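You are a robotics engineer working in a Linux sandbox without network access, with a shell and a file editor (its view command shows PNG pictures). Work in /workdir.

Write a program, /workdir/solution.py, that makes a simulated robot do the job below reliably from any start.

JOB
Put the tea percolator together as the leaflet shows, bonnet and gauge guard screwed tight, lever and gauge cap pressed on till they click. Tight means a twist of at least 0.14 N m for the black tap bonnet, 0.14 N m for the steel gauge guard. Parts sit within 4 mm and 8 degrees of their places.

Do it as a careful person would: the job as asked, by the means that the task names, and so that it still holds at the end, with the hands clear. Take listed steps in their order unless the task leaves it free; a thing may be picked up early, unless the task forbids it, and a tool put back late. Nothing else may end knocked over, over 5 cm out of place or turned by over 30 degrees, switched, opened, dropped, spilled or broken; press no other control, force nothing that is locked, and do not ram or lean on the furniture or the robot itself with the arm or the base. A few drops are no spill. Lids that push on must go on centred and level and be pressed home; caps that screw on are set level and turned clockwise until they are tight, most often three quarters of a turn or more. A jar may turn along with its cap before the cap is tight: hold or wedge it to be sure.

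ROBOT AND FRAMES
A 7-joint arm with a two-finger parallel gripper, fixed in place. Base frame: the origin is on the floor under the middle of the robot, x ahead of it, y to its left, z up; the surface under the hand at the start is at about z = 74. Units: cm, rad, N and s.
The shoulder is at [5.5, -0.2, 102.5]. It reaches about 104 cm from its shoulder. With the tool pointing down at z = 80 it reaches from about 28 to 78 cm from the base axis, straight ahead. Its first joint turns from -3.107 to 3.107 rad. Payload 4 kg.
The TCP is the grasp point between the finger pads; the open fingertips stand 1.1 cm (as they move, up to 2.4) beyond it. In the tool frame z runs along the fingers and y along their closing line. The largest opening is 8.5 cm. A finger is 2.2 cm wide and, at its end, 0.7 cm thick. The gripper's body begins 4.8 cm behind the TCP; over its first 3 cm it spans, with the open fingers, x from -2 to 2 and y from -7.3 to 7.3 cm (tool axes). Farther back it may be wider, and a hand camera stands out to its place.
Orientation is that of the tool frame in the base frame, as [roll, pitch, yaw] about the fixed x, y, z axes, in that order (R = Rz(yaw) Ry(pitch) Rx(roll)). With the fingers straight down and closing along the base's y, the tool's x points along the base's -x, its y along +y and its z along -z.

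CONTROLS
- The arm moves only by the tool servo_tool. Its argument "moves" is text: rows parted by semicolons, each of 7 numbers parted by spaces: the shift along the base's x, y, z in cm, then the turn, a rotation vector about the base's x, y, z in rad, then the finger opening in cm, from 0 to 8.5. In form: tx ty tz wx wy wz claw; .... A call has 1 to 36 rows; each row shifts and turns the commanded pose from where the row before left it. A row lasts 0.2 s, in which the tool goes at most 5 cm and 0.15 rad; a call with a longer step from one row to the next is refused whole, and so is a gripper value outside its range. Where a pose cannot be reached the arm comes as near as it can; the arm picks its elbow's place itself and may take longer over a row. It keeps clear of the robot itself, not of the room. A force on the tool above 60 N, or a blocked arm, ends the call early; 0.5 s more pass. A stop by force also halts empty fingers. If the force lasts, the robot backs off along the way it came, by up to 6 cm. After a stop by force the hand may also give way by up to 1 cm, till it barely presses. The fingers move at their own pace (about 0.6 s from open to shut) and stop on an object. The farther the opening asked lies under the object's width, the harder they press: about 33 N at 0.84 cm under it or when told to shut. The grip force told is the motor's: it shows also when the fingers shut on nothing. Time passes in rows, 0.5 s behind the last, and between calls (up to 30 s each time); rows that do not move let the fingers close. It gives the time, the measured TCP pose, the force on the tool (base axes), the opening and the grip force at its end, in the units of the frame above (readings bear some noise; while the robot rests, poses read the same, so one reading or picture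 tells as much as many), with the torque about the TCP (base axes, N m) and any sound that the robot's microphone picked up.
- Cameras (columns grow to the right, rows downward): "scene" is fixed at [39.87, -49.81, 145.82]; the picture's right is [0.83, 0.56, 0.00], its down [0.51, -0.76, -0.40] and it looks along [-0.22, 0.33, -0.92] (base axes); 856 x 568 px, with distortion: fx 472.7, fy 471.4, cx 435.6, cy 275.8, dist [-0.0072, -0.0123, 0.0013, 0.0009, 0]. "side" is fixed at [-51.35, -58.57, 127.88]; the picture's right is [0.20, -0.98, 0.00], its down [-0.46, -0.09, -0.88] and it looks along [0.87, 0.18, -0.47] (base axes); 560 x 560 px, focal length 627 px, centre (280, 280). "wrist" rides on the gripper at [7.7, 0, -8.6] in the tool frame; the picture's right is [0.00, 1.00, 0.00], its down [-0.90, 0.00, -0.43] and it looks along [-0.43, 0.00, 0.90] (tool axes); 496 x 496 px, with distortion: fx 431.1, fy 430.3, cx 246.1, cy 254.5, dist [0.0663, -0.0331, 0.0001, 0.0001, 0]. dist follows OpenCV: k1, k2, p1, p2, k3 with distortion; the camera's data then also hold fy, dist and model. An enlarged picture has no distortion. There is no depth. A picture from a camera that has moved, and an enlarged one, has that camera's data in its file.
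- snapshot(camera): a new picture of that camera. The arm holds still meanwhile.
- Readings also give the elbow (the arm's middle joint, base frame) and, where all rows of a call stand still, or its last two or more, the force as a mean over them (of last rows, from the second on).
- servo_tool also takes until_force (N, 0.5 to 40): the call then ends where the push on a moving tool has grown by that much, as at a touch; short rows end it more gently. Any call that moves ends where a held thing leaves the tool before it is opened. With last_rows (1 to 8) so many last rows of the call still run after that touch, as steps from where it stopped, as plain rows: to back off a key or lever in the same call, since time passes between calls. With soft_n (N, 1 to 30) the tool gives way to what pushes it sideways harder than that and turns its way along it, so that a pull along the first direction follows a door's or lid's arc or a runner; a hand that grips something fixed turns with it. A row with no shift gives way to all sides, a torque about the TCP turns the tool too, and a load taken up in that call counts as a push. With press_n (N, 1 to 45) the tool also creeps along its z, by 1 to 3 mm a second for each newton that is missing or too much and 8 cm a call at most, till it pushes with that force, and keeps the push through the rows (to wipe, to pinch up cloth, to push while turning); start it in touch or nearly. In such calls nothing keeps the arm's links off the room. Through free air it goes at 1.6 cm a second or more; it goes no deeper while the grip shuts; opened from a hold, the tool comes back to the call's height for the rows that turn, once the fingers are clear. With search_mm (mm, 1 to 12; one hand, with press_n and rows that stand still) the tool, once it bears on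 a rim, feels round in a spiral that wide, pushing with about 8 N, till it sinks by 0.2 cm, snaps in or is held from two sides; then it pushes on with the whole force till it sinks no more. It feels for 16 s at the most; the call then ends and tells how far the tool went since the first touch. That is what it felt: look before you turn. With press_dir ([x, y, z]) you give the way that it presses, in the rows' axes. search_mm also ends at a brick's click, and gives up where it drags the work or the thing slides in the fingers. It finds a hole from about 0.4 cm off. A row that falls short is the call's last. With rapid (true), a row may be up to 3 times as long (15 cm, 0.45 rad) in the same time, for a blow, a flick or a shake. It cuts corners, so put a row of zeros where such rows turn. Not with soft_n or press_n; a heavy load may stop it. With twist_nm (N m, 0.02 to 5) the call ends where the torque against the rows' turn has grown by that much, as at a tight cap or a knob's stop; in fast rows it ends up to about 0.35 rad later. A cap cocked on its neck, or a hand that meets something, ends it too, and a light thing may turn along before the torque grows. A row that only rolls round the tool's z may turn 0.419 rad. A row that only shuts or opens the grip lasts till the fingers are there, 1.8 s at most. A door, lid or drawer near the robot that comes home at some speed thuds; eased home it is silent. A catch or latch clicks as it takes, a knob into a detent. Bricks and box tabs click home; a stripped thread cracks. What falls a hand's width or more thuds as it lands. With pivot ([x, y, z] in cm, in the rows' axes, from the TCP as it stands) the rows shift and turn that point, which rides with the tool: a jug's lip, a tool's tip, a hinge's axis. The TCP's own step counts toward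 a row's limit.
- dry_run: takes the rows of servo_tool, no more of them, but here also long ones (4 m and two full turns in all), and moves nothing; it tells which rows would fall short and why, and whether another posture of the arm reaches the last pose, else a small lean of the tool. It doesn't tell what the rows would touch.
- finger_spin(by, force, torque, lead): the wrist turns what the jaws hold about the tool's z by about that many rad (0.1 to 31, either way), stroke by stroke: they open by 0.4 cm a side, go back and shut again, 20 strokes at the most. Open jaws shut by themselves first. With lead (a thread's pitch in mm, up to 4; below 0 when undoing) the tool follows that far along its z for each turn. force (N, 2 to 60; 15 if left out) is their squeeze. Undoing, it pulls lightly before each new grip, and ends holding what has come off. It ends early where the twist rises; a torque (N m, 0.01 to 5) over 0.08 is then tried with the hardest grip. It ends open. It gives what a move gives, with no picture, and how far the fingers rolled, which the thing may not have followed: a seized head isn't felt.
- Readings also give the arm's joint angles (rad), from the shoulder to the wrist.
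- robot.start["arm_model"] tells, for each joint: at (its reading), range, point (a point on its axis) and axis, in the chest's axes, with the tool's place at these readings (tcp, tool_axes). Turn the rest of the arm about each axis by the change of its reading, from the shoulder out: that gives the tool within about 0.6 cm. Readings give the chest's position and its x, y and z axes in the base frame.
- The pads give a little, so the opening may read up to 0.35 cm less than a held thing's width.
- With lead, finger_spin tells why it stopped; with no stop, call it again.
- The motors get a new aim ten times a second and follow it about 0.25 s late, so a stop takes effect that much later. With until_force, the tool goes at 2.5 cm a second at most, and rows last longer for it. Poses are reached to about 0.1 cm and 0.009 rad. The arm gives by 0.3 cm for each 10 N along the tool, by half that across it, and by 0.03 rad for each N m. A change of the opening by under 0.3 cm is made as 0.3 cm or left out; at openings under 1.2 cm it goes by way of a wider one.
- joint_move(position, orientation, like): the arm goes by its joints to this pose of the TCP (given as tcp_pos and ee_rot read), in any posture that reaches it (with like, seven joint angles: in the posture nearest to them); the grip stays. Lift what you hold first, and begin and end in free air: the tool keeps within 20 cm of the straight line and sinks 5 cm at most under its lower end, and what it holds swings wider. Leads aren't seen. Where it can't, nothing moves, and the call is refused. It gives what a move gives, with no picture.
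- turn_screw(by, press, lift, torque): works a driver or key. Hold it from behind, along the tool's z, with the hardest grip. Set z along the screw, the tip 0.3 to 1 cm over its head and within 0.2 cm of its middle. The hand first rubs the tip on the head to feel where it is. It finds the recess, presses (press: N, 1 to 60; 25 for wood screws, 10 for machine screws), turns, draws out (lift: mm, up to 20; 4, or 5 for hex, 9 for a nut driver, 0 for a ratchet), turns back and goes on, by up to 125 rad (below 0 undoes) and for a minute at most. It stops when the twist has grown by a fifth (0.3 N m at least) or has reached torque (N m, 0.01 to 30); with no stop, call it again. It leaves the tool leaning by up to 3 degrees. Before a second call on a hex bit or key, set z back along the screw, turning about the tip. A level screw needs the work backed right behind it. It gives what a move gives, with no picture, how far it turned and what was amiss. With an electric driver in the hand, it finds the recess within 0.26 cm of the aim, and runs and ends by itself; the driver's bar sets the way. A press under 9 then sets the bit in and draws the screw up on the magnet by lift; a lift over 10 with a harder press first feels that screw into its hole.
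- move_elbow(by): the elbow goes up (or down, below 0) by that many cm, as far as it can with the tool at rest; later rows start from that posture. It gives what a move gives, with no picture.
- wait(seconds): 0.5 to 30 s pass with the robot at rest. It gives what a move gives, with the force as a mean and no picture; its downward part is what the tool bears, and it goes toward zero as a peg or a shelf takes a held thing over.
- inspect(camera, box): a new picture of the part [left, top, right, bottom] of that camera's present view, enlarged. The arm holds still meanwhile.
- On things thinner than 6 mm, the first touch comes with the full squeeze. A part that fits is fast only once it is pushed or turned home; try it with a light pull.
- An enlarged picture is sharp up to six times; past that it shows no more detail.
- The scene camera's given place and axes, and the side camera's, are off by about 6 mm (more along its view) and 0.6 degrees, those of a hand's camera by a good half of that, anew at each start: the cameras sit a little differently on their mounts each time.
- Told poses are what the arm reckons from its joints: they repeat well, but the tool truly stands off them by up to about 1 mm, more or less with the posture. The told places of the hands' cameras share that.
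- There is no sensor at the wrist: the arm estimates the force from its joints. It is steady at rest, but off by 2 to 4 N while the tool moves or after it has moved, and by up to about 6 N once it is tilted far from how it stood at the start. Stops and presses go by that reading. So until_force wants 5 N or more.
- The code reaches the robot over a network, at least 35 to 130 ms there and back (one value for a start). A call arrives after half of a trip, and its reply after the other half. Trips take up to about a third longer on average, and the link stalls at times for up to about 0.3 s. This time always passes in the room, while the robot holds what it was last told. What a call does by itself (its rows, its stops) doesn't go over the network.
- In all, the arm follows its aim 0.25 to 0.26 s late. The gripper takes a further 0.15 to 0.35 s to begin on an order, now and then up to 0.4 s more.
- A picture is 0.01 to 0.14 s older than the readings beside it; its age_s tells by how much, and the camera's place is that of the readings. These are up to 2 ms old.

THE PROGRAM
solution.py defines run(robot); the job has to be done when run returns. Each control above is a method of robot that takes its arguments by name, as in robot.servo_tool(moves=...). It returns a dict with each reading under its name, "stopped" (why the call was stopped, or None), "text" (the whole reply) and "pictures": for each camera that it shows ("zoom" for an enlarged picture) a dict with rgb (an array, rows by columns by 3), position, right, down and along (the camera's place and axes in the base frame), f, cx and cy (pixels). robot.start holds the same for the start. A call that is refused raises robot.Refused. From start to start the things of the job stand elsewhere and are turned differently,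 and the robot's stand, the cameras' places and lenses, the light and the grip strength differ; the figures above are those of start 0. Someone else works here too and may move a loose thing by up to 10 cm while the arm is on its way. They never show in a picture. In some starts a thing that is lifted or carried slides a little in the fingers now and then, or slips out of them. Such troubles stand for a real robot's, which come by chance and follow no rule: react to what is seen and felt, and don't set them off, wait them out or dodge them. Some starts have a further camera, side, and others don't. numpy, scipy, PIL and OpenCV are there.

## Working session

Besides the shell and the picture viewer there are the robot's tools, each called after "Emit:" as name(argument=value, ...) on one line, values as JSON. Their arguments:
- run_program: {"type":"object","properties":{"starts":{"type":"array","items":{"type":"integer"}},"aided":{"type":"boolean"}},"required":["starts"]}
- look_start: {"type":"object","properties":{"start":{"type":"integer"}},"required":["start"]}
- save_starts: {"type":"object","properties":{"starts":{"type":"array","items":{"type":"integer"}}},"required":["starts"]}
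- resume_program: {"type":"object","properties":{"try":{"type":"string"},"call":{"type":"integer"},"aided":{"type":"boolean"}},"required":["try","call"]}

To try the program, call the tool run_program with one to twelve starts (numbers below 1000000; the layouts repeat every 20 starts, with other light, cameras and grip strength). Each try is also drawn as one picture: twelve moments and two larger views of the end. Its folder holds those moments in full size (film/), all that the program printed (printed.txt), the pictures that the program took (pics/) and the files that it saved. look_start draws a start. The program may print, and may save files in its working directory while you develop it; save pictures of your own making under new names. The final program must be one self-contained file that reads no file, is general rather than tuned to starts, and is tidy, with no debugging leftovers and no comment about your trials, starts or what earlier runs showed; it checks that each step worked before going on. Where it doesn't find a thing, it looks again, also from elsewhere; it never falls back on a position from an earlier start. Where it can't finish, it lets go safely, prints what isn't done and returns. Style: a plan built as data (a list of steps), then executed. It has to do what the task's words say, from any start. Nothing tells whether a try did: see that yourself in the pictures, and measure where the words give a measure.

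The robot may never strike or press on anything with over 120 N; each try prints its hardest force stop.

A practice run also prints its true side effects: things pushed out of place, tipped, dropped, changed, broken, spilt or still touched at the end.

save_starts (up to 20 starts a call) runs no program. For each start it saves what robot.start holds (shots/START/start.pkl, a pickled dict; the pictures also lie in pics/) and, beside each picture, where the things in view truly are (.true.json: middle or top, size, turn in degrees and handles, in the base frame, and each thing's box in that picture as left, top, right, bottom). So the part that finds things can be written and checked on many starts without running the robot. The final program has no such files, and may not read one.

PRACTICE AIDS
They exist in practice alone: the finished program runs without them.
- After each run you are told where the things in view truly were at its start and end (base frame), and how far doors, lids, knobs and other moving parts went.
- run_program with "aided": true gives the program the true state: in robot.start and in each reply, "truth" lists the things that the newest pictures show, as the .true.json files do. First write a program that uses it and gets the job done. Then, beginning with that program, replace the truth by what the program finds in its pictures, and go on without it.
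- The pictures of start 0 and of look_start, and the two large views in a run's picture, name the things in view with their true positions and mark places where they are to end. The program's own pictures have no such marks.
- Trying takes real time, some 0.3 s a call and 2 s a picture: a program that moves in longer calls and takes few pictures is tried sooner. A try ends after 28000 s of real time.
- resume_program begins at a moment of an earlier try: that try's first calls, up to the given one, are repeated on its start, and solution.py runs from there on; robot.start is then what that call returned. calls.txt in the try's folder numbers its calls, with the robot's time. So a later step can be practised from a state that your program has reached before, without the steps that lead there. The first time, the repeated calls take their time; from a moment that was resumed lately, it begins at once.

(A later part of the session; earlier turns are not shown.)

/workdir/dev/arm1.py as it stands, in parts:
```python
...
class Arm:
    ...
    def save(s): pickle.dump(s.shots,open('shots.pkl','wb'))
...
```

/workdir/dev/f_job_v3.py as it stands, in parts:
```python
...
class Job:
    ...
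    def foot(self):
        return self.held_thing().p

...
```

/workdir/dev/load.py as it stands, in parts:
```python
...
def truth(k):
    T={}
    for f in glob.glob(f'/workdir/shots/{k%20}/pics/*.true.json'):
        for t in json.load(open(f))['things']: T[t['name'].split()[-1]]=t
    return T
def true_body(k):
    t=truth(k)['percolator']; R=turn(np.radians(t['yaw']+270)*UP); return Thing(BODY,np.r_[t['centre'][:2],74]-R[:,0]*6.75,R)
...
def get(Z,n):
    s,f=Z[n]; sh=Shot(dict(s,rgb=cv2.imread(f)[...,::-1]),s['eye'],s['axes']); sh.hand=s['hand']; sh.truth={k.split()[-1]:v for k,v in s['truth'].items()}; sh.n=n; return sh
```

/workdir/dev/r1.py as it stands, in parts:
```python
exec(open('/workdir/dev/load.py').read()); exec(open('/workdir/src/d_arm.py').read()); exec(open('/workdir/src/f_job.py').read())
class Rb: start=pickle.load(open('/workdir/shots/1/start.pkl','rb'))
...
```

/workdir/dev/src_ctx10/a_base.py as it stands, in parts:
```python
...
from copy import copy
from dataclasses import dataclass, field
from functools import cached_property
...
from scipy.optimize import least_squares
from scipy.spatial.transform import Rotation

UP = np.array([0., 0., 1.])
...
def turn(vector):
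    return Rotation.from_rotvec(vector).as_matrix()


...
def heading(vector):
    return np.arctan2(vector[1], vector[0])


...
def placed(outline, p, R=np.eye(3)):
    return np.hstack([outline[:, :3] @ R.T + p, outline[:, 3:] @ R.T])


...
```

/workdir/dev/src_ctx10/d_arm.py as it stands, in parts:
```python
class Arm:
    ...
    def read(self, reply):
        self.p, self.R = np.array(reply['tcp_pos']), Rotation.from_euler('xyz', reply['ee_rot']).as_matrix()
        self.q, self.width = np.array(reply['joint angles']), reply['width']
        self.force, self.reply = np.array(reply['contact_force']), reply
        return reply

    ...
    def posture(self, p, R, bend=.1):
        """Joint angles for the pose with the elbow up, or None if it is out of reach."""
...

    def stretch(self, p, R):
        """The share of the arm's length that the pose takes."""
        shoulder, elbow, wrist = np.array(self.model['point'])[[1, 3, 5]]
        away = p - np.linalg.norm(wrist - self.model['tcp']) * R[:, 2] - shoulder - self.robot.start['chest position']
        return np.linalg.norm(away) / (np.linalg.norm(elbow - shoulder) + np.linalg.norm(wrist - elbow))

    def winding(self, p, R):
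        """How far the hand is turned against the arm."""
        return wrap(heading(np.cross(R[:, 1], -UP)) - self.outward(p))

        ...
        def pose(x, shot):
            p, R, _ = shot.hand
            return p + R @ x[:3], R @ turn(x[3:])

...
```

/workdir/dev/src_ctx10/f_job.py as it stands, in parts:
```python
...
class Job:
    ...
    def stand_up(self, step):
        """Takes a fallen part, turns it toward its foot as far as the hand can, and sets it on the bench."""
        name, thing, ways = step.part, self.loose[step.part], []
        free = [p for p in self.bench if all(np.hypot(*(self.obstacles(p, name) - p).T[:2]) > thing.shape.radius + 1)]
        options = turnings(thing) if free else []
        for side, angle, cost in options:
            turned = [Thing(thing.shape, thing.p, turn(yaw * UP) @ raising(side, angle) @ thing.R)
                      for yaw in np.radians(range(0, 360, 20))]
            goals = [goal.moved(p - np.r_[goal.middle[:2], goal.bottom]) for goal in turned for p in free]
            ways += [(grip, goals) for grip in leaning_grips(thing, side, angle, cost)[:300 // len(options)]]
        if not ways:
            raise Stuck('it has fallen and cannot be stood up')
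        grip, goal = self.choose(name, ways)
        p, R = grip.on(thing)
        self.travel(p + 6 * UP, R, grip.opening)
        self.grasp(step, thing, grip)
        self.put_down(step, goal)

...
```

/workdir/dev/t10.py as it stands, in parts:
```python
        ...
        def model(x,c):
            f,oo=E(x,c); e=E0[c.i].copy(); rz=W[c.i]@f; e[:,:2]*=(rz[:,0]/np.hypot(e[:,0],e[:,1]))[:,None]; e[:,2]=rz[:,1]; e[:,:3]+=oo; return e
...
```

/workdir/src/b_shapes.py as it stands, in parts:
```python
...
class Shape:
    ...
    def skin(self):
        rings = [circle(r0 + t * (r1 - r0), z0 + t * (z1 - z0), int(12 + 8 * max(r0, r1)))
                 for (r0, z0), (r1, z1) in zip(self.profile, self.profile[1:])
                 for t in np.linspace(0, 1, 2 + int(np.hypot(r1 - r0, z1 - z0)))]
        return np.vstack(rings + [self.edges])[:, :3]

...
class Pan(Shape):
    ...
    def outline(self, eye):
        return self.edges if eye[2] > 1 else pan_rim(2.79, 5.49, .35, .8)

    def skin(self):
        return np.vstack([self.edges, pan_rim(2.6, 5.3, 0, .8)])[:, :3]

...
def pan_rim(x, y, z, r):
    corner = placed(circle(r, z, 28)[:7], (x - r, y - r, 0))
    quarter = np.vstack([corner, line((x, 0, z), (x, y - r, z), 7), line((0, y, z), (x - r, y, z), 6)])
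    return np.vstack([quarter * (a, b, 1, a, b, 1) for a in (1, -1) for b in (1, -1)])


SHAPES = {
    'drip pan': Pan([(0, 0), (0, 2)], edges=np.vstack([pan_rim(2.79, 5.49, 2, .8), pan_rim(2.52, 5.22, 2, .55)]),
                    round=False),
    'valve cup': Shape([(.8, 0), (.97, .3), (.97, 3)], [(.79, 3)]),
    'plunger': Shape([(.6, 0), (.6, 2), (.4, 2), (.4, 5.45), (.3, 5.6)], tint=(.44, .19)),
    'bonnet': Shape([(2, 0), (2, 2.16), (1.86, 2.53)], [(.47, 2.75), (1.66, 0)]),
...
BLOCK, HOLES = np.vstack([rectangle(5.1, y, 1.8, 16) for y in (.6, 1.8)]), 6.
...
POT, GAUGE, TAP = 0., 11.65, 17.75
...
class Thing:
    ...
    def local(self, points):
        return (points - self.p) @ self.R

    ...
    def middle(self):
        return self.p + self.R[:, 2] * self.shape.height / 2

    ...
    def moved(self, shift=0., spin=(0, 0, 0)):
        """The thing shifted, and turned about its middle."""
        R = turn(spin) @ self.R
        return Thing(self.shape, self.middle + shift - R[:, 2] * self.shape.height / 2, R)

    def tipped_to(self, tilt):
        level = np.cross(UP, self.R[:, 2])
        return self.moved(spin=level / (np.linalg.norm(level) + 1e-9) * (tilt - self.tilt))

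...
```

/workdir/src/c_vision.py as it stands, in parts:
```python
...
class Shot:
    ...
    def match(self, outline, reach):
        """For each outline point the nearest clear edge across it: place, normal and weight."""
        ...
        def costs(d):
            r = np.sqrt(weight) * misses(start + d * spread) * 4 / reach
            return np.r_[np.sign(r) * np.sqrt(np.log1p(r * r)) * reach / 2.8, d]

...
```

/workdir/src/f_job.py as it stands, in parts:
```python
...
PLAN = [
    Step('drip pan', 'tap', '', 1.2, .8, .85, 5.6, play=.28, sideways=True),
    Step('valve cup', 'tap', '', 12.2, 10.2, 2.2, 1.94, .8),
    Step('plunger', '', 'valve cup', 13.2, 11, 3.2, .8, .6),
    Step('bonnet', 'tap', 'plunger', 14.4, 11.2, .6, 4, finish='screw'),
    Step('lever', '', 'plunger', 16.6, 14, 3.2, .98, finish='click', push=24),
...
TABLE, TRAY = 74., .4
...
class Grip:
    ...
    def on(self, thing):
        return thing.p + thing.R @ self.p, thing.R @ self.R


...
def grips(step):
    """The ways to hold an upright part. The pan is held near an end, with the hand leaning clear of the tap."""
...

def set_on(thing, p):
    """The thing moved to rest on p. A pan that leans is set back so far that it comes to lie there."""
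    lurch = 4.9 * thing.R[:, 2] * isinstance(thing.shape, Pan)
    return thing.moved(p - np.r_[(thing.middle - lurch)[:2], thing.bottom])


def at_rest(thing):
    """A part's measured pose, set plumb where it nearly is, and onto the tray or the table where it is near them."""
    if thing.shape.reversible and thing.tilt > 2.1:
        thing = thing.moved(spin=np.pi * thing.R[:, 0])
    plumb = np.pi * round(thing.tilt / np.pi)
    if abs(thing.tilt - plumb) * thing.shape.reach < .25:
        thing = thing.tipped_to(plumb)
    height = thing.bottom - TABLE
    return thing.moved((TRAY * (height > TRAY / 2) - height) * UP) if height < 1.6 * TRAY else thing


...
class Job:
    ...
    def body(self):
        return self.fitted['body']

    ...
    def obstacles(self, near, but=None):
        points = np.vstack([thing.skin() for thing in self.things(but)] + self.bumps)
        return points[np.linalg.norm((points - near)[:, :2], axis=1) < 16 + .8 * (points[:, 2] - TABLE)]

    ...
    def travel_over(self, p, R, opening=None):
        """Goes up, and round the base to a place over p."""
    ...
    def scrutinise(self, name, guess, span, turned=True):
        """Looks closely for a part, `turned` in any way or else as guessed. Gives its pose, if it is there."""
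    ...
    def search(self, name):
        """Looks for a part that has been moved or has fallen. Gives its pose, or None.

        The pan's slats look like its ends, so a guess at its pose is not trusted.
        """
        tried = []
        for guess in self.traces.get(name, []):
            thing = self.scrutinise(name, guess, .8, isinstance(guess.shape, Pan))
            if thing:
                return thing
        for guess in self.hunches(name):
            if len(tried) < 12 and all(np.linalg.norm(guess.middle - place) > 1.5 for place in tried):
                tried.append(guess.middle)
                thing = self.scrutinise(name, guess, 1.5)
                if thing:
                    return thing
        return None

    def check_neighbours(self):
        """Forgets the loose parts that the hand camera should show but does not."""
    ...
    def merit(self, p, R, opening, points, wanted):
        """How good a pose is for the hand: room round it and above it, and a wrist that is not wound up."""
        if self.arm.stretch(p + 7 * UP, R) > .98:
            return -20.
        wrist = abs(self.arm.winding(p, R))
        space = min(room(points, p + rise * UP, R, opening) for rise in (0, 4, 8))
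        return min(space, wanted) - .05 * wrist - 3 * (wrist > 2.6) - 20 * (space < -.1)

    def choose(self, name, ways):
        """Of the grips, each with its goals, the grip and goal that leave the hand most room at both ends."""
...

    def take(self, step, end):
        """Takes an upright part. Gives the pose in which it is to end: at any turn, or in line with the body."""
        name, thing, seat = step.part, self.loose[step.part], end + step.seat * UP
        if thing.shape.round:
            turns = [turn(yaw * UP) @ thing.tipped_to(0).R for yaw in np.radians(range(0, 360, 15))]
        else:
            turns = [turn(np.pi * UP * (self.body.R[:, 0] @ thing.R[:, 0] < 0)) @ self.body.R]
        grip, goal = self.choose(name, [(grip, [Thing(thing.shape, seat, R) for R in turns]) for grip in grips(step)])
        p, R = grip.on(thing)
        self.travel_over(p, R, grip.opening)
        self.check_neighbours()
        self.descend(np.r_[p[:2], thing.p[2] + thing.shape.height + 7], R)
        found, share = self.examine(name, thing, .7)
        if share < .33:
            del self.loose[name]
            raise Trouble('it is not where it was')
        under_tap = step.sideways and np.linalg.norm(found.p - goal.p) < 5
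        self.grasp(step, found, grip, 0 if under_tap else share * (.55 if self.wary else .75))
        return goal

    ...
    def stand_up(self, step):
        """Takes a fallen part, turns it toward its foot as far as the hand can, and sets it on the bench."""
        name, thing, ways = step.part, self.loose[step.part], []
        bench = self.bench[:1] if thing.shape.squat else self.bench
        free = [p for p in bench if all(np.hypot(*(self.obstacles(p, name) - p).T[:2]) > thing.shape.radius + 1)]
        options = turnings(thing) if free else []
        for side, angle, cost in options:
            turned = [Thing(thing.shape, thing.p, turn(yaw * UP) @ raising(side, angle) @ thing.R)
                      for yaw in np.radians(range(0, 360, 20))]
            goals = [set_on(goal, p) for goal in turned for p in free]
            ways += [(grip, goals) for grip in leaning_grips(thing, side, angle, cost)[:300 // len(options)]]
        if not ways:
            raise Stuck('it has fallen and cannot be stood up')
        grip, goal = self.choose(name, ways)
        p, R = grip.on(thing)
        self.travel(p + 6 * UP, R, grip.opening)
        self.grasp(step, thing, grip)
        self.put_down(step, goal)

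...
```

View /workdir/runs/055_start240/film.png

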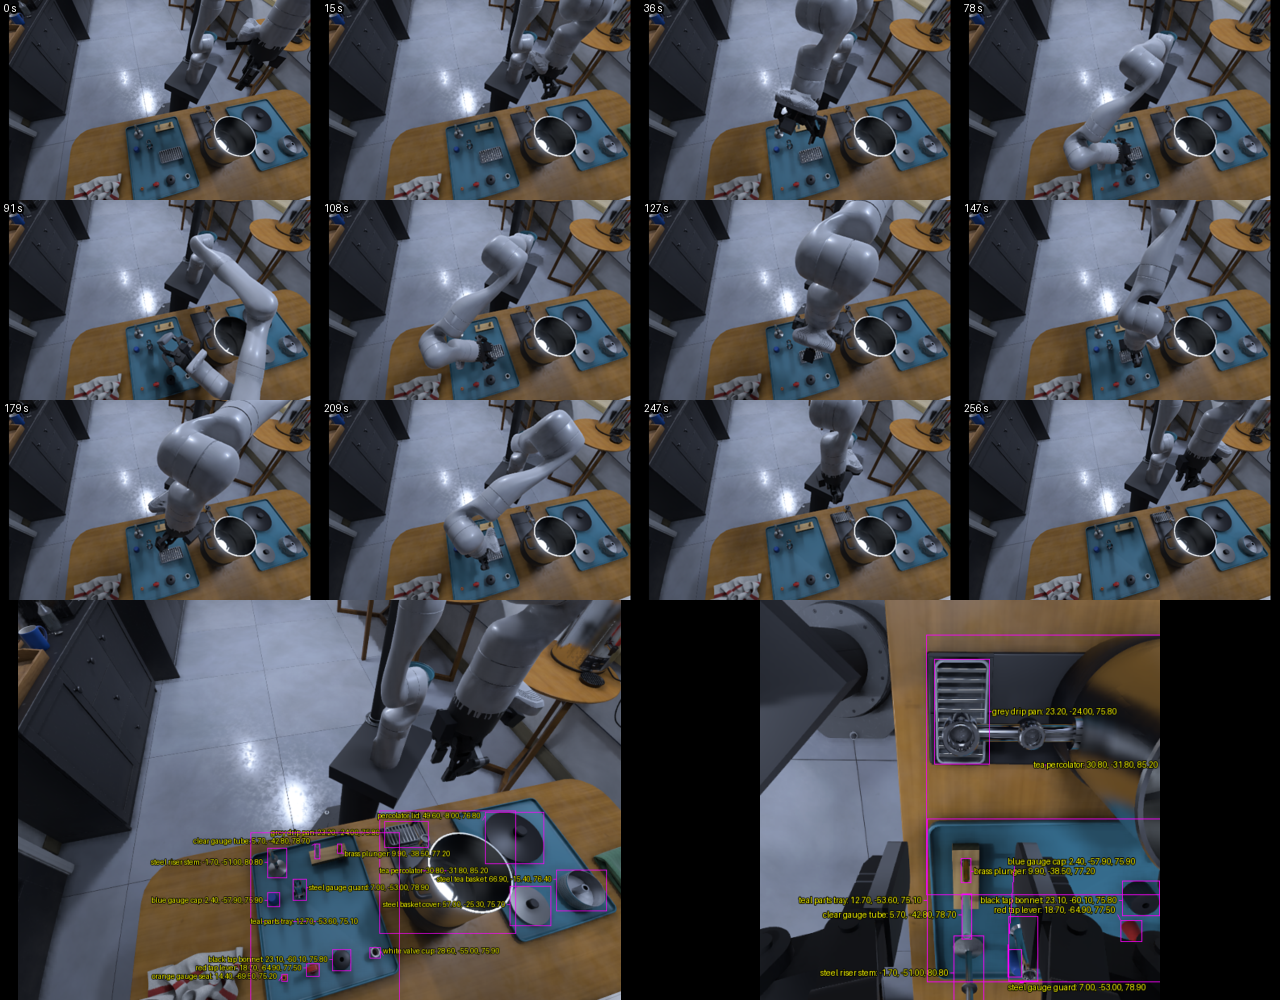

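```bash
cd /workdir/runs; tail -12 055_start241/log.txt | cut -c1-260; python3 -c "
from PIL import Image
import glob
fs=[sorted(glob.glob('055_start241/o*_drip_pan.jpg'))[1],sorted(glob.glob('055_start241/o*_held.jpg'))[1],sorted(glob.glob('055_start242/o*_drip_pan.jpg'))[1],sorted(glob.glob('055_start242/o*_held.jpg'))[1],sorted(glob.glob('055_start245/o*_drip_pan.jpg'))[1],sorted(glob.glob('055_start245/o*_held.jpg'))[1]]
out=Image.new('RGB',(1500,1000))
for k,f in enumerate(fs): out.paste(Image.open(f),(500*(k//2),500*(k%2)))
out.save('/tmp/v.png')"
```

```text
close drip pan True [(0.93, 1), (0.92, 1), (0.84, 1), (0.68, 1), (0.61, 1), (0.54, 1)] [ 44.155 -10.999  75.381] err [-0.05  0.   -0.02] tilt 0
   #92 servo 3  [ 43.08  -8.54 102.27] err [-0.26  0.08 -0.13] [ 0.004 -0.006  0.001] F [0.4, -0.5, -0.4] M [0.18, 0.17, -0.1] w 8.52 0.0 q [-0.01  0.2   0.27  1.72 -0.06  1.23 -2.03] t 212.8
   #93 servo 9  [ 28.42   9.35 102.27] err [-0.26  0.06 -0.13] [-0.    -0.006 -0.001] F [-0.5, -2.3, 0.5] M [0.53, -0.11, -0.17] w 8.52 0.0 q [ 0.32 -0.12 -0.06  2.05 -0.    1.21 -1.97] t 215.4
   #94 servo 2  [28.38  9.36 95.06] err [-0.3   0.07 -0.15] [-0.    -0.002 -0.001] F [-1.0, -1.5, 0.7] M [0.36, -0.05, -0.03] w 8.52 0.1 q [ 0.32 -0.03 -0.07  2.23 -0.    0.94 -1.98] t 216.5
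   #96 servo 2  [ 28.02   9.38 102.27] err [-0.36  0.02 -0.13] [-0.    -0.007 -0.002] F [0.2, -1.1, 0.3] M [0.06, 0.08, -0.21] w 8.52 0.1 q [ 0.31 -0.13 -0.07  2.06 -0.01  1.21 -1.97] t 217.8
   #97 servo 22  [ 28.36   9.45 102.28] err [-0.32  0.16 -0.12] [-0.002 -0.002 -0.004] F [-1.9, -1.1, -0.1] M [0.42, -0.15, -0.04] w 8.52 0.0 q [ 0.58 -0.13  0.16  2.06  0.02  1.21  1.12] t 222.9
   #98 servo 2  [28.37  9.37 95.08] err [-0.31  0.08 -0.13] [-0.003  0.004 -0.006] F [0.3, 0.2, 1.1] M [0.05, 0.15, 0.03] w 8.52 0.0 q [ 0.57 -0.03  0.17  2.23  0.01  0.95  1.14] t 223.9
bias drip pan [-0.044 -0.014  0.   ] [-0.044 -0.014  0.   ] mean [28.492  8.983 86.206] [28.492  8.983 86.206] true [28.23  9.  ]
   #100 servo 4  [28.34  9.39 95.03] err [-0.34  0.1  -0.18] [-0.004 -0.    -0.006] F [0.2, -0.9, 0.5] M [0.19, 0.13, -0.05] w 8.52 0.1 q [ 0.57 -0.03  0.17  2.23  0.01  0.94  1.14] t 227.3 | None ['mean force: [0.15, -0.7, 0.64]']
   #101 servo 4  [28.34  9.39 95.03] err [-0.34  0.1  -0.18] [-0.004 -0.    -0.006] F [0.1, -0.5, 0.5] M [0.13, 0.12, -0.05] w 8.52 0.1 q [ 0.57 -0.03  0.17  2.23  0.01  0.94  1.14] t 228.8 | None ['mean force: [0.18, -0.72, 0.62]']
   #102 servo 1  [27.97  9.52 98.93] err [-0.37  0.13 -0.1 ] [-0.002 -0.002 -0.006] F [-0.2, -0.7, 0.7] M [0.27, -0.05, -0.05] w 8.52 0.1 q [ 0.57 -0.1   0.15  2.15  0.02  1.09  1.12] t 229.6
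   #103 servo 2  [ 27.63   9.67 106.32] err [-0.34  0.15 -0.08] [-0.002 -0.002 -0.006] F [1.0, 0.0, 0.2] M [0.11, 0.18, 0.01] w 8.52 0.0 q [ 0.58 -0.18  0.13  1.96  0.02  1.36  1.1 ] t 230.7
```

View /tmp/v.png

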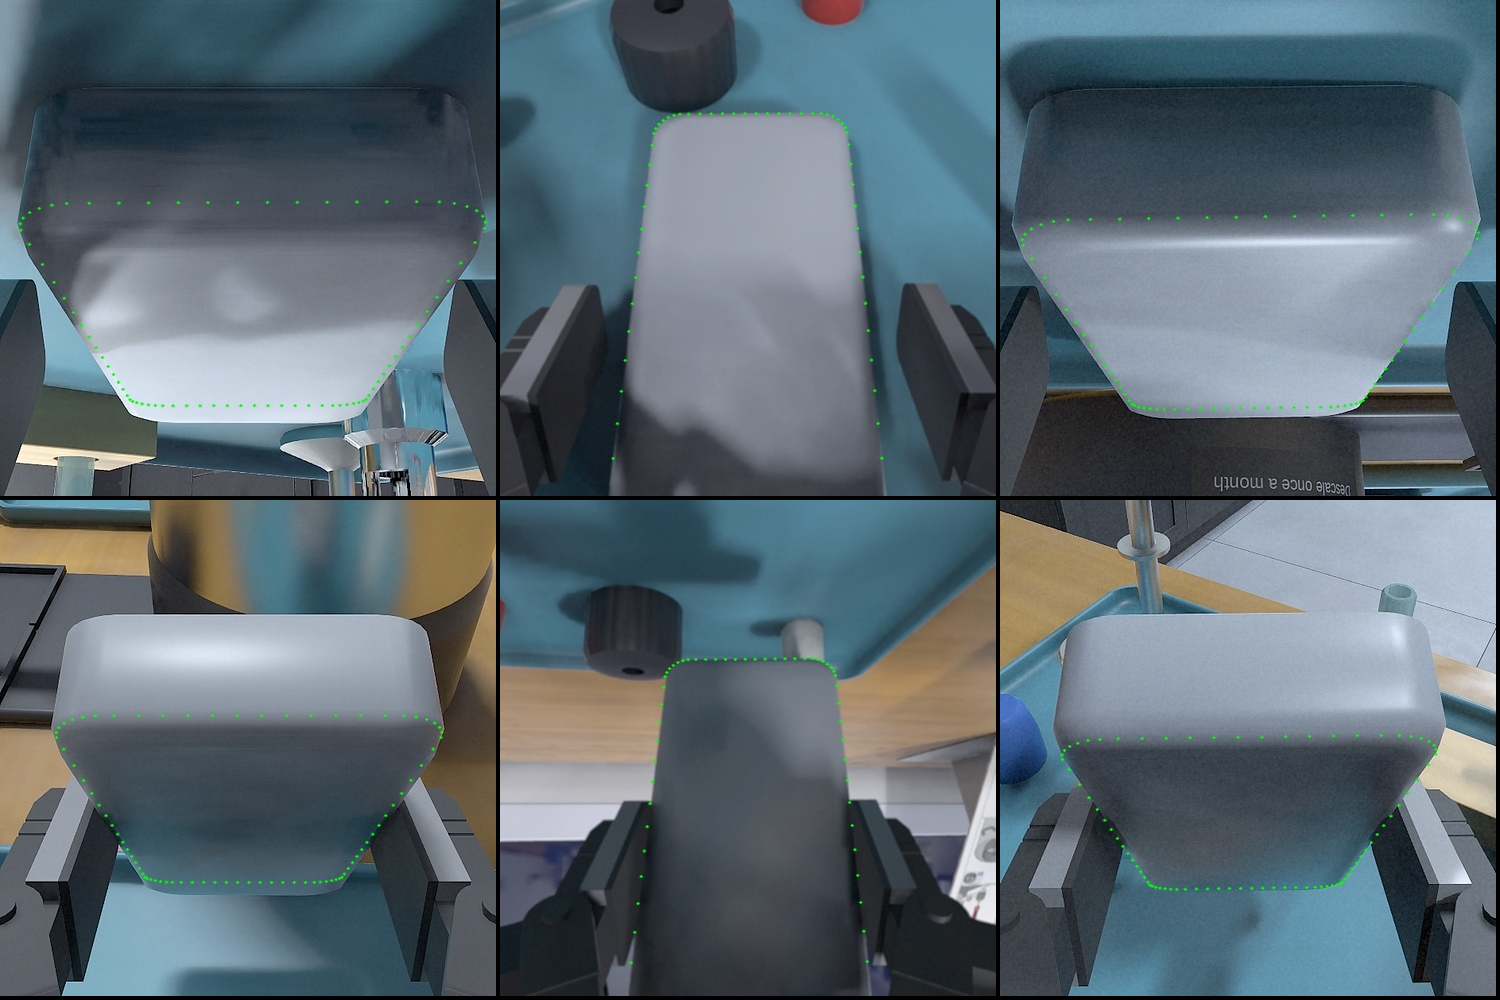

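```bash
cd /workdir; cat > dev/w2.py <<'E'
exec(open('/workdir/dev/load.py').read()); exec(open('/workdir/src/f_job.py').read())
class Fake:
    def __init__(s,k): s.start=pickle.load(open(f'/workdir/shots/{k}/start.pkl','rb'))
def job_for(k):
    job=Job(Fake(k)); T=truth(k); job.fitted['body']=true_body(k)
    for st in PLAN:
        t=T.get(st.part.split()[-1])
        if t: job.loose[st.part]=Thing(SHAPES[st.part],np.r_[t['centre'][:2],74.4],turn(np.radians(t['yaw']+90)*UP))
    a,b=job.loose['plunger'].p,job.loose['tube'].p
    job.bumps+=list(placed(BLOCK,(a+b)/2,turn(heading(b-a)*UP))[:,:3])
    pan=job.loose['drip pan']; job.bench=[np.r_[(pan.p+y*pan.R[:,1])[:2],TABLE+TRAY] for y in (0,-3,3)]
    return job
if __name__=='__main__':
    job=job_for(1); step=PLAN[0]
    for xy,yaw in ((44,-13.5),0),((44.2,-11),5):
        thing=job.loose['drip pan']=Thing(SHAPES['drip pan'],np.r_[xy,74.4],turn(np.radians(yaw)*UP))
        R=turn(np.pi*UP*(job.body.R[:,0]@thing.R[:,0]<0))@job.body.R
        goal=Thing(thing.shape,np.r_[28.5,9,74.8],R)
        here,there=job.obstacles(thing.p,'drip pan'),job.obstacles(goal.p,'drip pan')
        for g in grips(step):
            print(np.round(g.p,1), round(job.merit(*g.on(thing),g.opening,here,1.2),2), round(job.merit(*g.on(goal),g.width+1,there,.8),2), job.arm.posture(*g.on(thing)) is not None, job.arm.posture(*g.on(goal)) is not None, round(job.arm.winding(*g.on(goal)),2))
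E
python3 dev/w2.py
```

```text
[0.  3.9 3. ] 0.22 0.7 True True -2.09
[0.  4.1 3. ] -20.56 0.7 True True -2.1
[0.  4.2 3. ] -21.79 0.69 True True -2.1
[0.  4.4 3.1] -23.79 0.69 True True -2.11
[0.  4.6 3.1] -23.66 0.69 True True -2.11
[0.  4.3 3. ] -20.18 0.69 True True -2.11
[0.  4.5 3. ] -20.84 0.69 True True -2.11
[0.  4.6 3. ] -22.17 0.69 True True -2.11
[0.  4.8 3.1] -23.47 0.69 True True -2.12
[0.  5.  3.1] -23.63 0.69 True True -2.13
[0.  4.7 3. ] -20.57 0.69 True True -2.12
[0.  4.9 3. ] -21.23 0.69 True True -2.12
[0. 5. 3.] -22.55 0.69 True True -2.13
[0.  5.2 3.1] -23.71 0.69 True True -2.13
[0.  5.4 3.1] -23.63 0.69 True True -2.14
[ 0.  -3.9  3. ] 1.1 0.73 True False 1.35
[ 0.  -4.1  3. ] 0.9 0.73 True False 1.36
[ 0.  -4.2  3. ] 0.55 0.73 True False 1.36
[ 0.  -4.4  3.1] 0.19 0.73 True False 1.37
[ 0.  -4.6  3.1] -20.68 0.73 True False 1.38
[ 0.  -4.3  3. ] 1.04 0.73 True False 1.37
[ 0.  -4.5  3. ] 0.67 0.73 True False 1.37
[ 0.  -4.6  3. ] 0.42 0.73 True False 1.38
[ 0.  -4.8  3.1] -0.17 0.73 True False 1.39
[ 0.  -5.   3.1] -20.64 0.73 True False 1.39
[ 0.  -4.7  3. ] 0.79 0.73 True False 1.38
[ 0.  -4.9  3. ] 0.49 0.73 True False 1.39
[ 0. -5.  3.] 0.31 0.73 True False 1.39
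[ 0.  -5.2  3.1] -20.54 0.73 True False 1.4
[ 0.  -5.4  3.1] -20.65 0.73 True False 1.41
[0.  3.9 3. ] -21.73 0.7 True True -2.09
[0.  4.1 3. ] -22.91 0.7 True True -2.1
[0.  4.2 3. ] -23.53 0.69 True True -2.1
[0.  4.4 3.1] -23.7 0.69 True True -2.11
[0.  4.6 3.1] -23.6 0.69 True True -2.11
[0.  4.3 3. ] -22.09 0.69 True True -2.11
[0.  4.5 3. ] -23.26 0.69 True True -2.11
[0.  4.6 3. ] -23.53 0.69 True True -2.11
[0.  4.8 3.1] -23.68 0.69 True True -2.12
[0.  5.  3.1] -23.7 0.69 True True -2.13
[0.  4.7 3. ] -22.44 0.69 True True -2.12
[0.  4.9 3. ] -23.47 0.69 True True -2.12
[0. 5. 3.] -23.54 0.69 True True -2.13
[0.  5.2 3.1] -23.65 0.69 True True -2.13
[0.  5.4 3.1] -23.7 0.69 True True -2.14
[ 0.  -3.9  3. ] 1.1 0.73 True False 1.35
[ 0.  -4.1  3. ] 1.1 0.73 True False 1.36
[ 0.  -4.2  3. ] 1.1 0.73 True False 1.36
[ 0.  -4.4  3.1] 1.1 0.73 True False 1.37
[ 0.  -4.6  3.1] 0.96 0.73 True False 1.38
[ 0.  -4.3  3. ] 1.1 0.73 True False 1.37
[ 0.  -4.5  3. ] 1.1 0.73 True False 1.37
[ 0.  -4.6  3. ] 1.1 0.73 True False 1.38
[ 0.  -4.8  3.1] 1.1 0.73 True False 1.39
[ 0.  -5.   3.1] 0.61 0.73 True False 1.39
[ 0.  -4.7  3. ] 1.1 0.73 True False 1.38
[ 0.  -4.9  3. ] 1.1 0.73 True False 1.39
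[ 0. -5.  3.] 1.1 0.73 True False 1.39
[ 0.  -5.2  3.1] 1.1 0.73 True False 1.4
[ 0.  -5.4  3.1] 0.27 0.73 True False 1.41
```

```bash
cd /workdir; grep -h MOVED runs/05[013]_*/log.txt runs/04[5-8]_*/log.txt | python3 -c "
import sys,re,numpy as np
for l in sys.stdin:
    m=re.match(r'MOVED (.*?) \[(.*?)\] (\S+) (\S+) #\d+ -> \[(.*?)\] (\S+) (\S+)',l)
    a,b=eval(m[2]),eval(m[5]); d=np.subtract(b,a)
    if abs(d[2])<.15 and np.hypot(*d[:2])>1 and m[4]=='0' and m[7]=='0': print(m[1],np.round(d[:2],1),round(np.hypot(*d[:2]),1),m[3],m[6])
"; python3 -c "
import pickle;s=pickle.load(open('/workdir/shots/1/start.pkl','rb'));print(s['arm_model'])"
```

```text
grey drip pan [-1.7  0.4] 1.7 -90.0 -90.0
grey drip pan [-5.8  1.3] 5.9 -90.0 -96.0
white valve cup [-6.4  7.2] 9.6 -135.0 -127.0
grey drip pan [-0.7  0.9] 1.1 -135.0 -134.0
grey drip pan [-4.2  5.1] 6.6 -134.0 -128.0
grey drip pan [-4.7  6.7] 8.2 -135.0 -131.0
grey drip pan [-3.4  6.7] 7.5 -135.0 -136.0
grey drip pan [-5.4 -1. ] 5.5 -90.0 -94.0
grey drip pan [1.2 0. ] 1.2 -94.0 -94.0
steel basket cover [-4.6 -2.1] 5.1 -90.0 -89.0
grey drip pan [-3.4  3.3] 4.7 -135.0 -135.0
grey drip pan [-1.1  1. ] 1.5 -135.0 -135.0
black tap bonnet [-1.8  9.3] 9.5 -132.0 -126.0
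grey drip pan [-4.  -3.5] 5.3 -137.0 -139.0
tea percolator [2.6 1.4] 3.0 -136.0 -150.0
black tap bonnet [5.6 5.6] 7.9 -134.0 -134.0
grey drip pan [-4.1 -6.5] 7.7 -135.0 -134.0
grey drip pan [-2.7  5.6] 6.2 -135.0 -140.0
{'at': [-0.02723, 0.28763, -0.69115, 1.409, 0.18239, 1.50971, 2.4864], 'range': [[-3.05433, 3.05433], [-2.19911, 2.19911], [-3.05433, 3.05433], [0.03491, 2.53073], [-3.05433, 3.05433], [-2.04204, 2.04204], [-3.05433, 3.05433]], 'point': [[6.0, 0.0, -12.84], [5.99, -0.54, 0.0], [11.93, -1.34, 20.17], [17.52, -1.0, 40.46], [33.65, 12.17, 39.3], [42.03, 18.62, 38.65], [42.02, 18.63, 21.91]], 'axis': [[0.0, 0.0, 1.0], [0.0272, 0.9996, 0.0], [-0.2836, 0.0077, -0.9589], [-0.59, 0.7869, 0.1808], [-0.7918, -0.6078, 0.0613], [-0.6089, 0.7932, -0.0003], [0.0, 0.0004, 1.0]], 'slides': [False, False, False, False, False, False, False], 'tcp': [42.01, 18.63, 7.7], 'tool_axes': [[-1.0, 0.0005, 0.0], [0.0005, 1.0, -0.0004], [0.0, -0.0004, -1.0]]}
```

```bash
cd /workdir; python3 - <<'E'
p='src/b_shapes.py'; s=open(p).read()
s=s.replace('''        return self.edges if eye[2] > 1 else pan_rim(2.79, 5.49, .35, .8)
''','''        """From above its rim. From below its silhouette: the rim where a wall shows, else the rounded foot."""
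        if eye[2] > 1:
            return self.edges
        edges = pan_rim(2.79, 5.49, 2, .8)
        out = np.abs(edges[:, [4, 3, 5]]) * np.sign(edges[:, :3])
        slant = np.arctan2(((eye - edges[:, :3]) * out).sum(1, keepdims=True), -eye[2])
        edges[:, :3] += (slant < 0) * (.45 * ((np.cos(slant) - 1) * out + (np.sin(slant) + 1) * UP) - 2 * UP)
        return edges
''')
open(p,'w').write(s)

p='src/d_arm.py'; s=open(p).read()
old=s[s.index("    def stretch(self"):s.index("    def winding(")]
new='''    def span(self, p, R):
        """Points from the shoulder to where the wrist is in the pose. The arm arches over them."""
        shoulder, wrist = np.array(self.model['point'])[[1, 5]]
        behind = np.linalg.norm(wrist - self.model['tcp'])
        return np.linspace(shoulder + self.robot.start['chest position'], p - behind * R[:, 2], 16)

    def stretch(self, p, R):
        """The share of the arm's length that the pose takes."""
        links = np.diff(np.array(self.model['point'])[[1, 3, 5]], axis=0)
        return np.linalg.norm(np.ptp(self.span(p, R), axis=0)) / np.linalg.norm(links, axis=1).sum()

'''
s=s.replace(old,new)
open(p,'w').write(s)

p='src/f_job.py'; s=open(p).read()
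old=s[s.index("def set_on("):s.index("def at_rest(")]
s=s.replace(old,'')
s=s.replace("goals = [set_on(goal, p) for goal in turned for p in free]","goals = [goal.moved(p - np.r_[goal.middle[:2], goal.bottom]) for goal in turned for p in free]")
s=s.replace('''        """How good a pose is for the hand: room round it and above it, and a wrist that is not wound up."""
        if self.arm.stretch(p + 7 * UP, R) > .98:
            return -20.
''','''        """How good a pose is: room round the hand, above it and under the arm, and a wrist that is not wound up."""
        if self.arm.stretch(p + 7 * UP, R) > .98 or cdist(self.arm.span(p, R), points).min(initial=9) < 5:
            return -20.
''')
old=s[s.index("        if thing.shape.round:\n            turns = [turn(yaw * UP) @ thing.tipped_to(0).R"):s.index("        p, R = grip.on(thing)\n        self.travel_over(p, R, grip.opening)\n        self.check_neighbours()")]
print(old)
new='''        if thing.shape.round:
            goals = [Thing(thing.shape, seat, turn(yaw * UP) @ thing.tipped_to(0).R)
                     for yaw in np.radians(range(0, 360, 15))]
            ways = [(grip, goals) for grip in grips(step)]
        else:
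            yaw = np.pi * (self.body.R[:, 0] @ thing.R[:, 0] < 0)
            ways = [(replace(grip, cost=grip.cost + half), [Thing(thing.shape, seat, turn((yaw + half) * UP) @ self.body.R)])
                    for grip in grips(step) for half in (0, np.pi)]
        grip, goal = self.choose(name, ways)
'''
s=s.replace(old,new)
open(p,'w').write(s)
p='src/a_base.py'; s=open(p).read()
s=s.replace("from dataclasses import dataclass, field","from dataclasses import dataclass, field, replace")
s=s.replace("from scipy.spatial.transform","from scipy.spatial.distance import cdist\nfrom scipy.spatial.transform")
open(p,'w').write(s)
E
python3 dev/w1.py 2>&1 | head -12
```

```text
        if thing.shape.round:
            turns = [turn(yaw * UP) @ thing.tipped_to(0).R for yaw in np.radians(range(0, 360, 15))]
        else:
            turns = [turn(np.pi * UP * (self.body.R[:, 0] @ thing.R[:, 0] < 0)) @ self.body.R]
        grip, goal = self.choose(name, [(grip, [Thing(thing.shape, seat, R) for R in turns]) for grip in grips(step)])

(63, 67, 71) 3.141592653589793 [0.42, 0.21, 0.13]
    [(0.54, 177, [-1.17, 3.72, -0.32]), (0.09, 176, [0.22, 2.14, -0.27])] 15
(88, 92, 96) 3.141592653589793 [0.24, 0.26, 0.32]
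    [(0.88, 180, [-0.01, 0.01, 0.07]), (0.88, 180, [-0.01, 0.01, 0.07]), (0.87, 180, [-0.02, 0.01, 0.07]), (0.47, 178, [-1.27, -2.32, 0.11])] 14
(144, 148, 152) 3.141592653589793 [0.51, 0.28, 0.26]
    [(0.8, 179, [0.01, 0.07, 0.09]), (0.8, 179, [0.01, 0.07, 0.09]), (0.8, 179, [0.01, 0.07, 0.09]), (0.57, 177, [3.79, 0.03, 0.3])] 15
(47,) 0.0 [0.99]
    [(0.97, 2, [-0.05, 0.02, -0.14]), (0.66, 1, [-0.56, -0.51, -0.15]), (0.64, 9, [1.57, 1.81, 2.84]), (0.56, 6, [-1.34, -1.54, 2.44])] 1
(49,) 0.0 [0.99]
    [(0.97, 1, [-0.01, 0.03, -0.06]), (0.76, 1, [1.86, 2.15, -0.12]), (0.67, 1, [3.2, 3.64, -0.13]), (0.62, 1, [-1.87, -2.07, -0.16])] 5
(109,) 3.141592653589793 [0.38]
    [(0.95, 179, [-0.02, 0.04, 0.07]), (0.63, 180, [3.65, 1.07, 0.4]), (0.57, 179, [0.77, -3.87, -0.67]), (0.54, 180, [-0.74, -1.29, 0.17])] 5
```

```bash
cd /workdir/runs; for d in 04[5-9]_* 05[0-3]_*; do grep -h -E "^(close|wide) drip pan" $d/log.txt | sed -E "s/^/$d /; s/\[\(([^)]*)\)(, \([^)]*\))?.*\)\]/(\1)\2/" | cut -c1-170; done
```

```text
046_start135 close drip pan False [(0.84, 0)] [ 17.686 -51.438  75.362] err [-0.01  0.06 -0.04] tilt 0
046_start135 close drip pan False [(0.79, 0)] [ 22.986 -24.372  75.788] err [-0.01  0.03 -0.01] tilt 0
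046_start135 close drip pan False [(0.77, 1)] [ 22.958 -24.377  75.805] err [-0.04  0.02  0.  ] tilt 0
046_start205 close drip pan False [(0.07, 1)] [ 43.724 -22.61   76.644] err [1.42 6.59 1.24] tilt 0
046_start205 wide drip pan True (0.96, [42.2, -29.3, 75.4]), (0.96, [42.2, -29.3, 75.4]) [42.3, -29.2, 75.4]
046_start205 close drip pan True (0.87, 0), (0.87, 0) [ 42.276 -29.222  75.423] err [-0.02 -0.02  0.02] tilt 0
046_start205 close drip pan False [(0.07, 1)] [ 42.209 -29.714  75.323] err [-0.39 -7.61 -0.08] tilt 0
046_start205 wide drip pan True (0.95, [42.6, -22.1, 75.3]), (0.95, [42.6, -22.1, 75.3]) [42.6, -22.1, 75.4]
046_start205 close drip pan True (0.86, 0), (0.86, 0) [ 42.587 -22.067  75.398] err [-0.01  0.03 -0.  ] tilt 0
046_start205 close drip pan False [(0.85, 0)] [ 42.563 -21.894  75.412] err [-0.04  0.01  0.01] tilt 0
046_start205 close drip pan False [(0.66, 0)] [ 42.522 -22.35   75.35 ] err [ 0.02  0.05 -0.05] tilt 0
046_start205 close drip pan False [(0.81, 0)] [28.57  -1.047 75.818] err [0.07 0.05 0.02] tilt 0
046_start208 close drip pan False [(0.11, 2)] [ 14.757 -54.999  75.511] err [4.96 5.1  0.11] tilt 0
046_start208 wide drip pan True (0.96, [9.9, -60.1, 75.2]), (0.96, [9.9, -60.1, 75.2]) [9.8, -60.1, 75.4]
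046_start208 close drip pan True (0.86, 0), (0.86, 0) [  9.867 -60.127  75.374] err [ 0.07 -0.03 -0.03] tilt 0
046_start208 close drip pan False [(0.87, 0)] [ 10.067 -60.189  75.349] err [-0.03  0.11 -0.05] tilt 0
046_start208 close drip pan False [(0.82, 0)] [ 19.473 -27.899  75.792] err [-0.03  0.   -0.01] tilt 0
046_start208 close drip pan False [(0.82, 0)] [ 19.46  -27.884  75.8  ] err [-0.04  0.02 -0.  ] tilt 0
046_start208 close drip pan False [(0.81, 0)] [ 19.454 -27.895  75.798] err [-0.05  0.01 -0.  ] tilt 0
046_start208 close drip pan False [(0.8, 0)] [ 19.461 -27.901  75.814] err [-0.04 -0.    0.01] tilt 0
046_start214 close drip pan False [(0.84, 0)] [ 44.113 -23.66   75.345] err [-0.09 -0.06 -0.06] tilt 0
046_start214 close drip pan False [(0.84, 1)] [ 44.147 -23.674  75.35 ] err [-0.05 -0.07 -0.05] tilt 0
046_start214 close drip pan False [(0.83, 0)] [31.837 -0.898 75.773] err [-0.06  0.   -0.03] tilt 0
046_start214 close drip pan False [(0.71, 1)] [31.841 -0.952 75.79 ] err [-0.06 -0.05 -0.01] tilt 0
046_start214 close drip pan False [(0.82, 0)] [31.824 -0.916 75.77 ] err [-0.08 -0.02 -0.03] tilt 0
046_start214 close drip pan False [(0.81, 0)] [31.822 -0.922 75.765] err [-0.08 -0.02 -0.04] tilt 0
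046_start214 close drip pan False [(0.81, 1)] [31.806 -0.911 75.779] err [-0.09 -0.01 -0.02] tilt 0
046_start214 close drip pan False [(0.82, 1)] [31.822 -0.901 75.77 ] err [-0.08 -0.   -0.03] tilt 0
046_start214 close drip pan False [(0.82, 0)] [31.817 -0.9   75.784] err [-0.08 -0.   -0.02] tilt 0
047_start135 close drip pan False [(0.65, 2)] [ 22.188 -25.029  76.138] err [-0.01  0.07  0.04] tilt 3
047_start202 close drip pan False [(0.62, 2)] [ 29.69  -33.599  75.924] err [ 0.09  0.3  -0.18] tilt 3
047_start202 close drip pan False [(0.86, 3)] [ 29.745 -33.803  76.045] err [-0.05  0.1  -0.06] tilt 3
047_start206 close drip pan False [(0.51, 3)] [28.438 -1.66  75.955] err [ 0.14  0.44 -0.15] tilt 3
047_start208 close drip pan False [(0.04, 0)] [ 14.349 -54.024  74.939] err [ 2.25 -5.42 -0.46] tilt 0
047_start208 wide drip pan True (0.94, [12.3, -48.4, 75.3]), (0.93, [12.3, -48.4, 75.3]) [12.1, -48.6, 75.4]
047_start208 close drip pan True (0.86, 0), (0.86, 0) [ 12.155 -48.537  75.391] err [ 0.06  0.06 -0.01] tilt 0
047_start208 close drip pan False [(0.81, 0)] [ 19.426 -27.906  75.807] err [ 0.03 -0.01  0.01] tilt 0
047_start214 close drip pan False [(0.57, 0)] [31.865 -1.652 76.241] err [-0.14  0.25  0.14] tilt 3
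047_start214 close drip pan False [(0.83, 0)] [31.712 -1.04  75.76 ] err [-0.09 -0.04 -0.04] tilt 0
047_start217 close drip pan False [(0.47, 1)] [28.499 -6.355 76.034] err [-0.1   0.95 -0.07] tilt 3
047_start217 close drip pan False [(0.85, 3)] [28.527 -6.26  76.029] err [-0.07  0.04 -0.07] tilt 3
048_start135 close drip pan False [(0.48, 2)] [ 22.759 -24.418  75.999] err [ 1.26  1.28 -0.1 ] tilt 3
048_start135 close drip pan False [(0.45, 4)] [ 23.012 -24.369  75.923] err [ 1.31  1.33 -0.18] tilt 3
048_start202 close drip pan False [(0.57, 1)] [ 29.779 -33.598  75.987] err [ 0.08  0.1  -0.11] tilt 3
048_start205 close drip pan False [(0.49, 3)] [28.584 -1.753 76.254] err [-0.02  0.45  0.15] tilt 3
048_start205 close drip pan False [(0.54, 2)] [28.479 -1.341 75.592] err [-0.02 -0.44 -0.21] tilt 0
048_start208 close drip pan False [(0.63, 2)] [ 20.177 -26.969  75.898] err [-0.02  0.03 -0.2 ] tilt 3
048_start211 close drip pan False [(0.6, 1)] [ 27.224 -20.276  75.952] err [-0.08 -0.08 -0.15] tilt 3
048_start214 close drip pan False [(0.5, 1)] [31.656 -1.39  76.03 ] err [ 0.06 -2.69 -0.07] tilt 3
048_start214 close drip pan False [(0.56, 3)] [31.825 -1.053 75.956] err [ 0.02 -2.45 -0.14] tilt 3
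048_start214 close drip pan False [(0.52, 4)] [31.807 -1.019 75.958] err [ 0.01 -2.92 -0.14] tilt 3
048_start217 close drip pan False [(0.83, 3)] [28.394 -6.354 76.032] err [-0.01  0.05 -0.07] tilt 3
048_start72 close drip pan False [(0.6, 2)] [29.608  0.299 75.987] err [ 0.01 -0.   -0.11] tilt 3
049_start135 close drip pan True (0.74, 1), (0.72, 2) [ 21.339 -26.081  76.013] err [-0.06 -0.08 -0.09] tilt 3
049_start202 close drip pan True (0.86, 3), (0.85, 3) [ 29.812 -33.796  76.053] err [ 0.01  0.   -0.05] tilt 3
049_start205 close drip pan True (0.82, 1), (0.81, 1) [28.733 -2.097 76.331] err [0.03 0.   0.03] tilt 0
049_start206 close drip pan True (0.86, 3), (0.86, 3) [28.438 -1.218 76.078] err [ 0.04  0.08 -0.02] tilt 3
049_start213 close drip pan True (0.88, 1), (0.88, 1) [ 19.346 -60.158  75.355] err [-0.05 -0.06 -0.04] tilt 0
049_start213 close drip pan True (0.81, 3), (0.76, 2) [ 28.2   -29.391  76.069] err [-0.   -0.09 -0.03] tilt 3
049_start214 close drip pan True (0.77, 3), (0.71, 2) [31.785  1.404 76.166] err [-0.02  0.    0.07] tilt 3
050_start221 close drip pan True (0.34, 0), (0.32, 1) [ 36.28  -12.597  74.783] err [ 0.48 -0.8  -0.62] tilt 0
050_start221 wide drip pan True (0.96, [35.6, -11.6, 75.3]), (0.96, [35.6, -11.6, 75.3]) [35.8, -11.8, 75.4]
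050_start221 close drip pan True (0.88, 0), (0.87, 0) [ 35.695 -11.731  75.426] err [-0.1   0.07  0.03] tilt 0
050_start228 close drip pan True (0.78, 1), (0.78, 1) [  9.406 -48.012  75.212] err [-0.09  0.09 -0.19] tilt 0
051_start231 close drip pan True (0.51, 1), (0.44, 3) [ 17.031 -41.017  75.47 ] err [ 0.13 -0.02  0.07] tilt 0
051_start236 close drip pan True (0.72, 2), (0.7, 1) [ 21.792 -44.687  75.23 ] err [ 0.09 -0.09 -0.17] tilt 0
051_start239 close drip pan True (0.81, 0), (0.81, 0) [ 39.914 -14.505  75.391] err [ 0.01 -0.01 -0.01] tilt 0
053_start242 close drip pan True (0.83, 0), (0.83, 0) [ 24.955 -58.415  75.361] err [-0.04 -0.01 -0.04] tilt 0
053_start247 close drip pan True (0.81, 0), (0.78, 0) [  9.7   -50.145  75.394] err [ 0.    0.05 -0.01] tilt 0
053_start249 close drip pan True [(0.4, 2)] [ 10.487 -59.022  75.122] err [ 0.09  0.28 -0.28] tilt 180
053_start249 wide drip pan True (0.58, [10.4, -59.2, 75.1]), (0.58, [10.4, -59.2, 75.1]) [10.4, -59.3, 75.4]
053_start249 close drip pan True (0.53, 2), (0.53, 2) [ 10.372 -59.279  75.075] err [-0.03  0.02 -0.33] tilt 180
053_start249 close drip pan True (0.51, 0), (0.46, 1) [ 22.866 -24.412  75.579] err [-0.03  0.09 -0.22] tilt 180
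053_start249 close drip pan True (0.56, 1), (0.51, 1) [ 22.962 -24.418  75.535] err [-0.04  0.08 -0.26] tilt 180
```

```bash
cd /workdir; python3 - <<'E'
p='src/f_job.py'; s=open(p).read()
s=s.replace('''            thing = self.scrutinise(name, guess, .8, isinstance(guess.shape, Pan))
            if thing:
''','''            thing = self.scrutinise(name, guess, .8, isinstance(guess.shape, Pan))
            if thing and np.linalg.norm(thing.middle - guess.middle) > 2.5:
                thing = self.scrutinise(name, thing, 1.5)
            if thing:
''')
old=s[s.index("    def take(self, step, end):"):s.index("        p, R = grip.on(thing)\n        self.travel_over(p, R, grip.opening)\n        self.check_neighbours()")]
new='''    def ways(self, step, seat):
        """The grips of an upright part, each with the poses in which the part may end.

        A round part may end at any turn, another in line with the body, and end for end only if need be.
        """
        thing = self.loose[step.part]
        if thing.shape.round:
            turns = [turn(yaw * UP) @ thing.tipped_to(0).R for yaw in np.radians(range(0, 360, 15))]
            return [(grip, [Thing(thing.shape, seat, R) for R in turns]) for grip in grips(step)]
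        goal = Thing(thing.shape, seat, self.body.R).moved(spin=np.pi * UP * (self.body.R[:, 0] @ thing.R[:, 0] < 0))
        return [(replace(grip, cost=grip.cost + yaw), [goal.moved(spin=yaw * UP)])
                for grip in grips(step) for yaw in (0, np.pi)]

    def take(self, step, end):
        """Takes an upright part. Gives the pose in which it is to end."""
        name, thing = step.part, self.loose[step.part]
        grip, goal = self.choose(name, self.ways(step, end + step.seat * UP))
'''
s=s.replace(old,new)
open(p,'w').write(s)
E
cat > dev/w3.py <<'E'
__name__='x'
exec(open('/workdir/dev/w2.py').read())
from multiprocessing import Pool
def trial(k):
    rng=np.random.default_rng(k); out=[]
    job=job_for(k)
    for i,step in enumerate(PLAN):
        name=step.part
        end=job.body.p+job.body.R@((TAP,GAUGE,POT)[(i>4)+(i>8)],0,0); end[2]=TABLE
        if name not in job.loose: continue
        home=job.loose[name]; fails=[]; n=0; costs=[]
        tray=job.body.p+job.body.R@(4,-28*np.sign(-job.body.local(home.p)[1]),0)
        for t in range(200):
            if n>=(N if name not in('tube','plunger') else 1): break
            a=rng.uniform(0,7); d=rng.uniform(3,10)*(n>0)
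            thing=home.moved(d*np.array([np.cos(a),np.sin(a),0]),UP*rng.normal(0,.1)*(n>0))
            job.loose[name]=thing
            loc=job.body.local(thing.skin())
            if n and (np.abs(np.abs(loc[:,1])-28).max()>14 or np.abs(loc[:,0]-4.3).max()>17): continue
            if n and cdist(thing.skin()[:,:2],job.obstacles(thing.p,name)[:,:2]).min(initial=9)<.7: continue
            if n and any(np.linalg.norm((o.p-thing.p)[:2])<max(o.shape.radius,2.8 if name=='drip pan' else thing.shape.radius) for nm,o in job.loose.items() if nm!=name): continue
            n+=1
            try:
                g,goal=job.choose(name,job.ways(step,end+step.seat*UP)); costs.append(round(g.cost,1))
                if n==1: keep=goal
            except Stuck:
                fails.append(np.round(job.body.local(thing.p)[:2],1).tolist())
        out.append((name,n,fails,costs))
        del job.loose[name]; job.fitted[name]=keep
    return k,out
N=8
with Pool(os.cpu_count()) as P:
    for k,out in P.imap(trial,range(20)):
        print(k,[(n,c,f) for n,c,f,_ in out if f], 'pan costs',out[0][3], 'lever', [o[3] for o in out if o[0]=='lever'], flush=True)
E
nproc; ls shots; time OMP_NUM_THREADS=1 OPENBLAS_NUM_THREADS=1 python3 dev/w3.py
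```

```text
2
0
1
10
11
12
13
14
15
16
17
18
19
2
3
4
5
6
7
8
9Traceback (most recent call last):
  File "/workdir/dev/w3.py", line 33, in <module>
    for k,out in P.imap(trial,range(20)):
                 ~~~~~~^^^^^^^^^^^^^^^^^
    raise value
    put(task)
    ~~~^^^^^^
    self._send_bytes(_ForkingPickler.dumps(obj))
                     ~~~~~~~~~~~~~~~~~~~~~^^^^^
    cls(buf, protocol).dump(obj)
    ~~~~~~~~~~~~~~~~~~~~~~~^^^^^
_pickle.PicklingError: Can't pickle <function trial at 0x7f425b6272e0>: import of module 'x' failed

real	0m0.704s
user	0m0.495s
sys	0m0.117s
```

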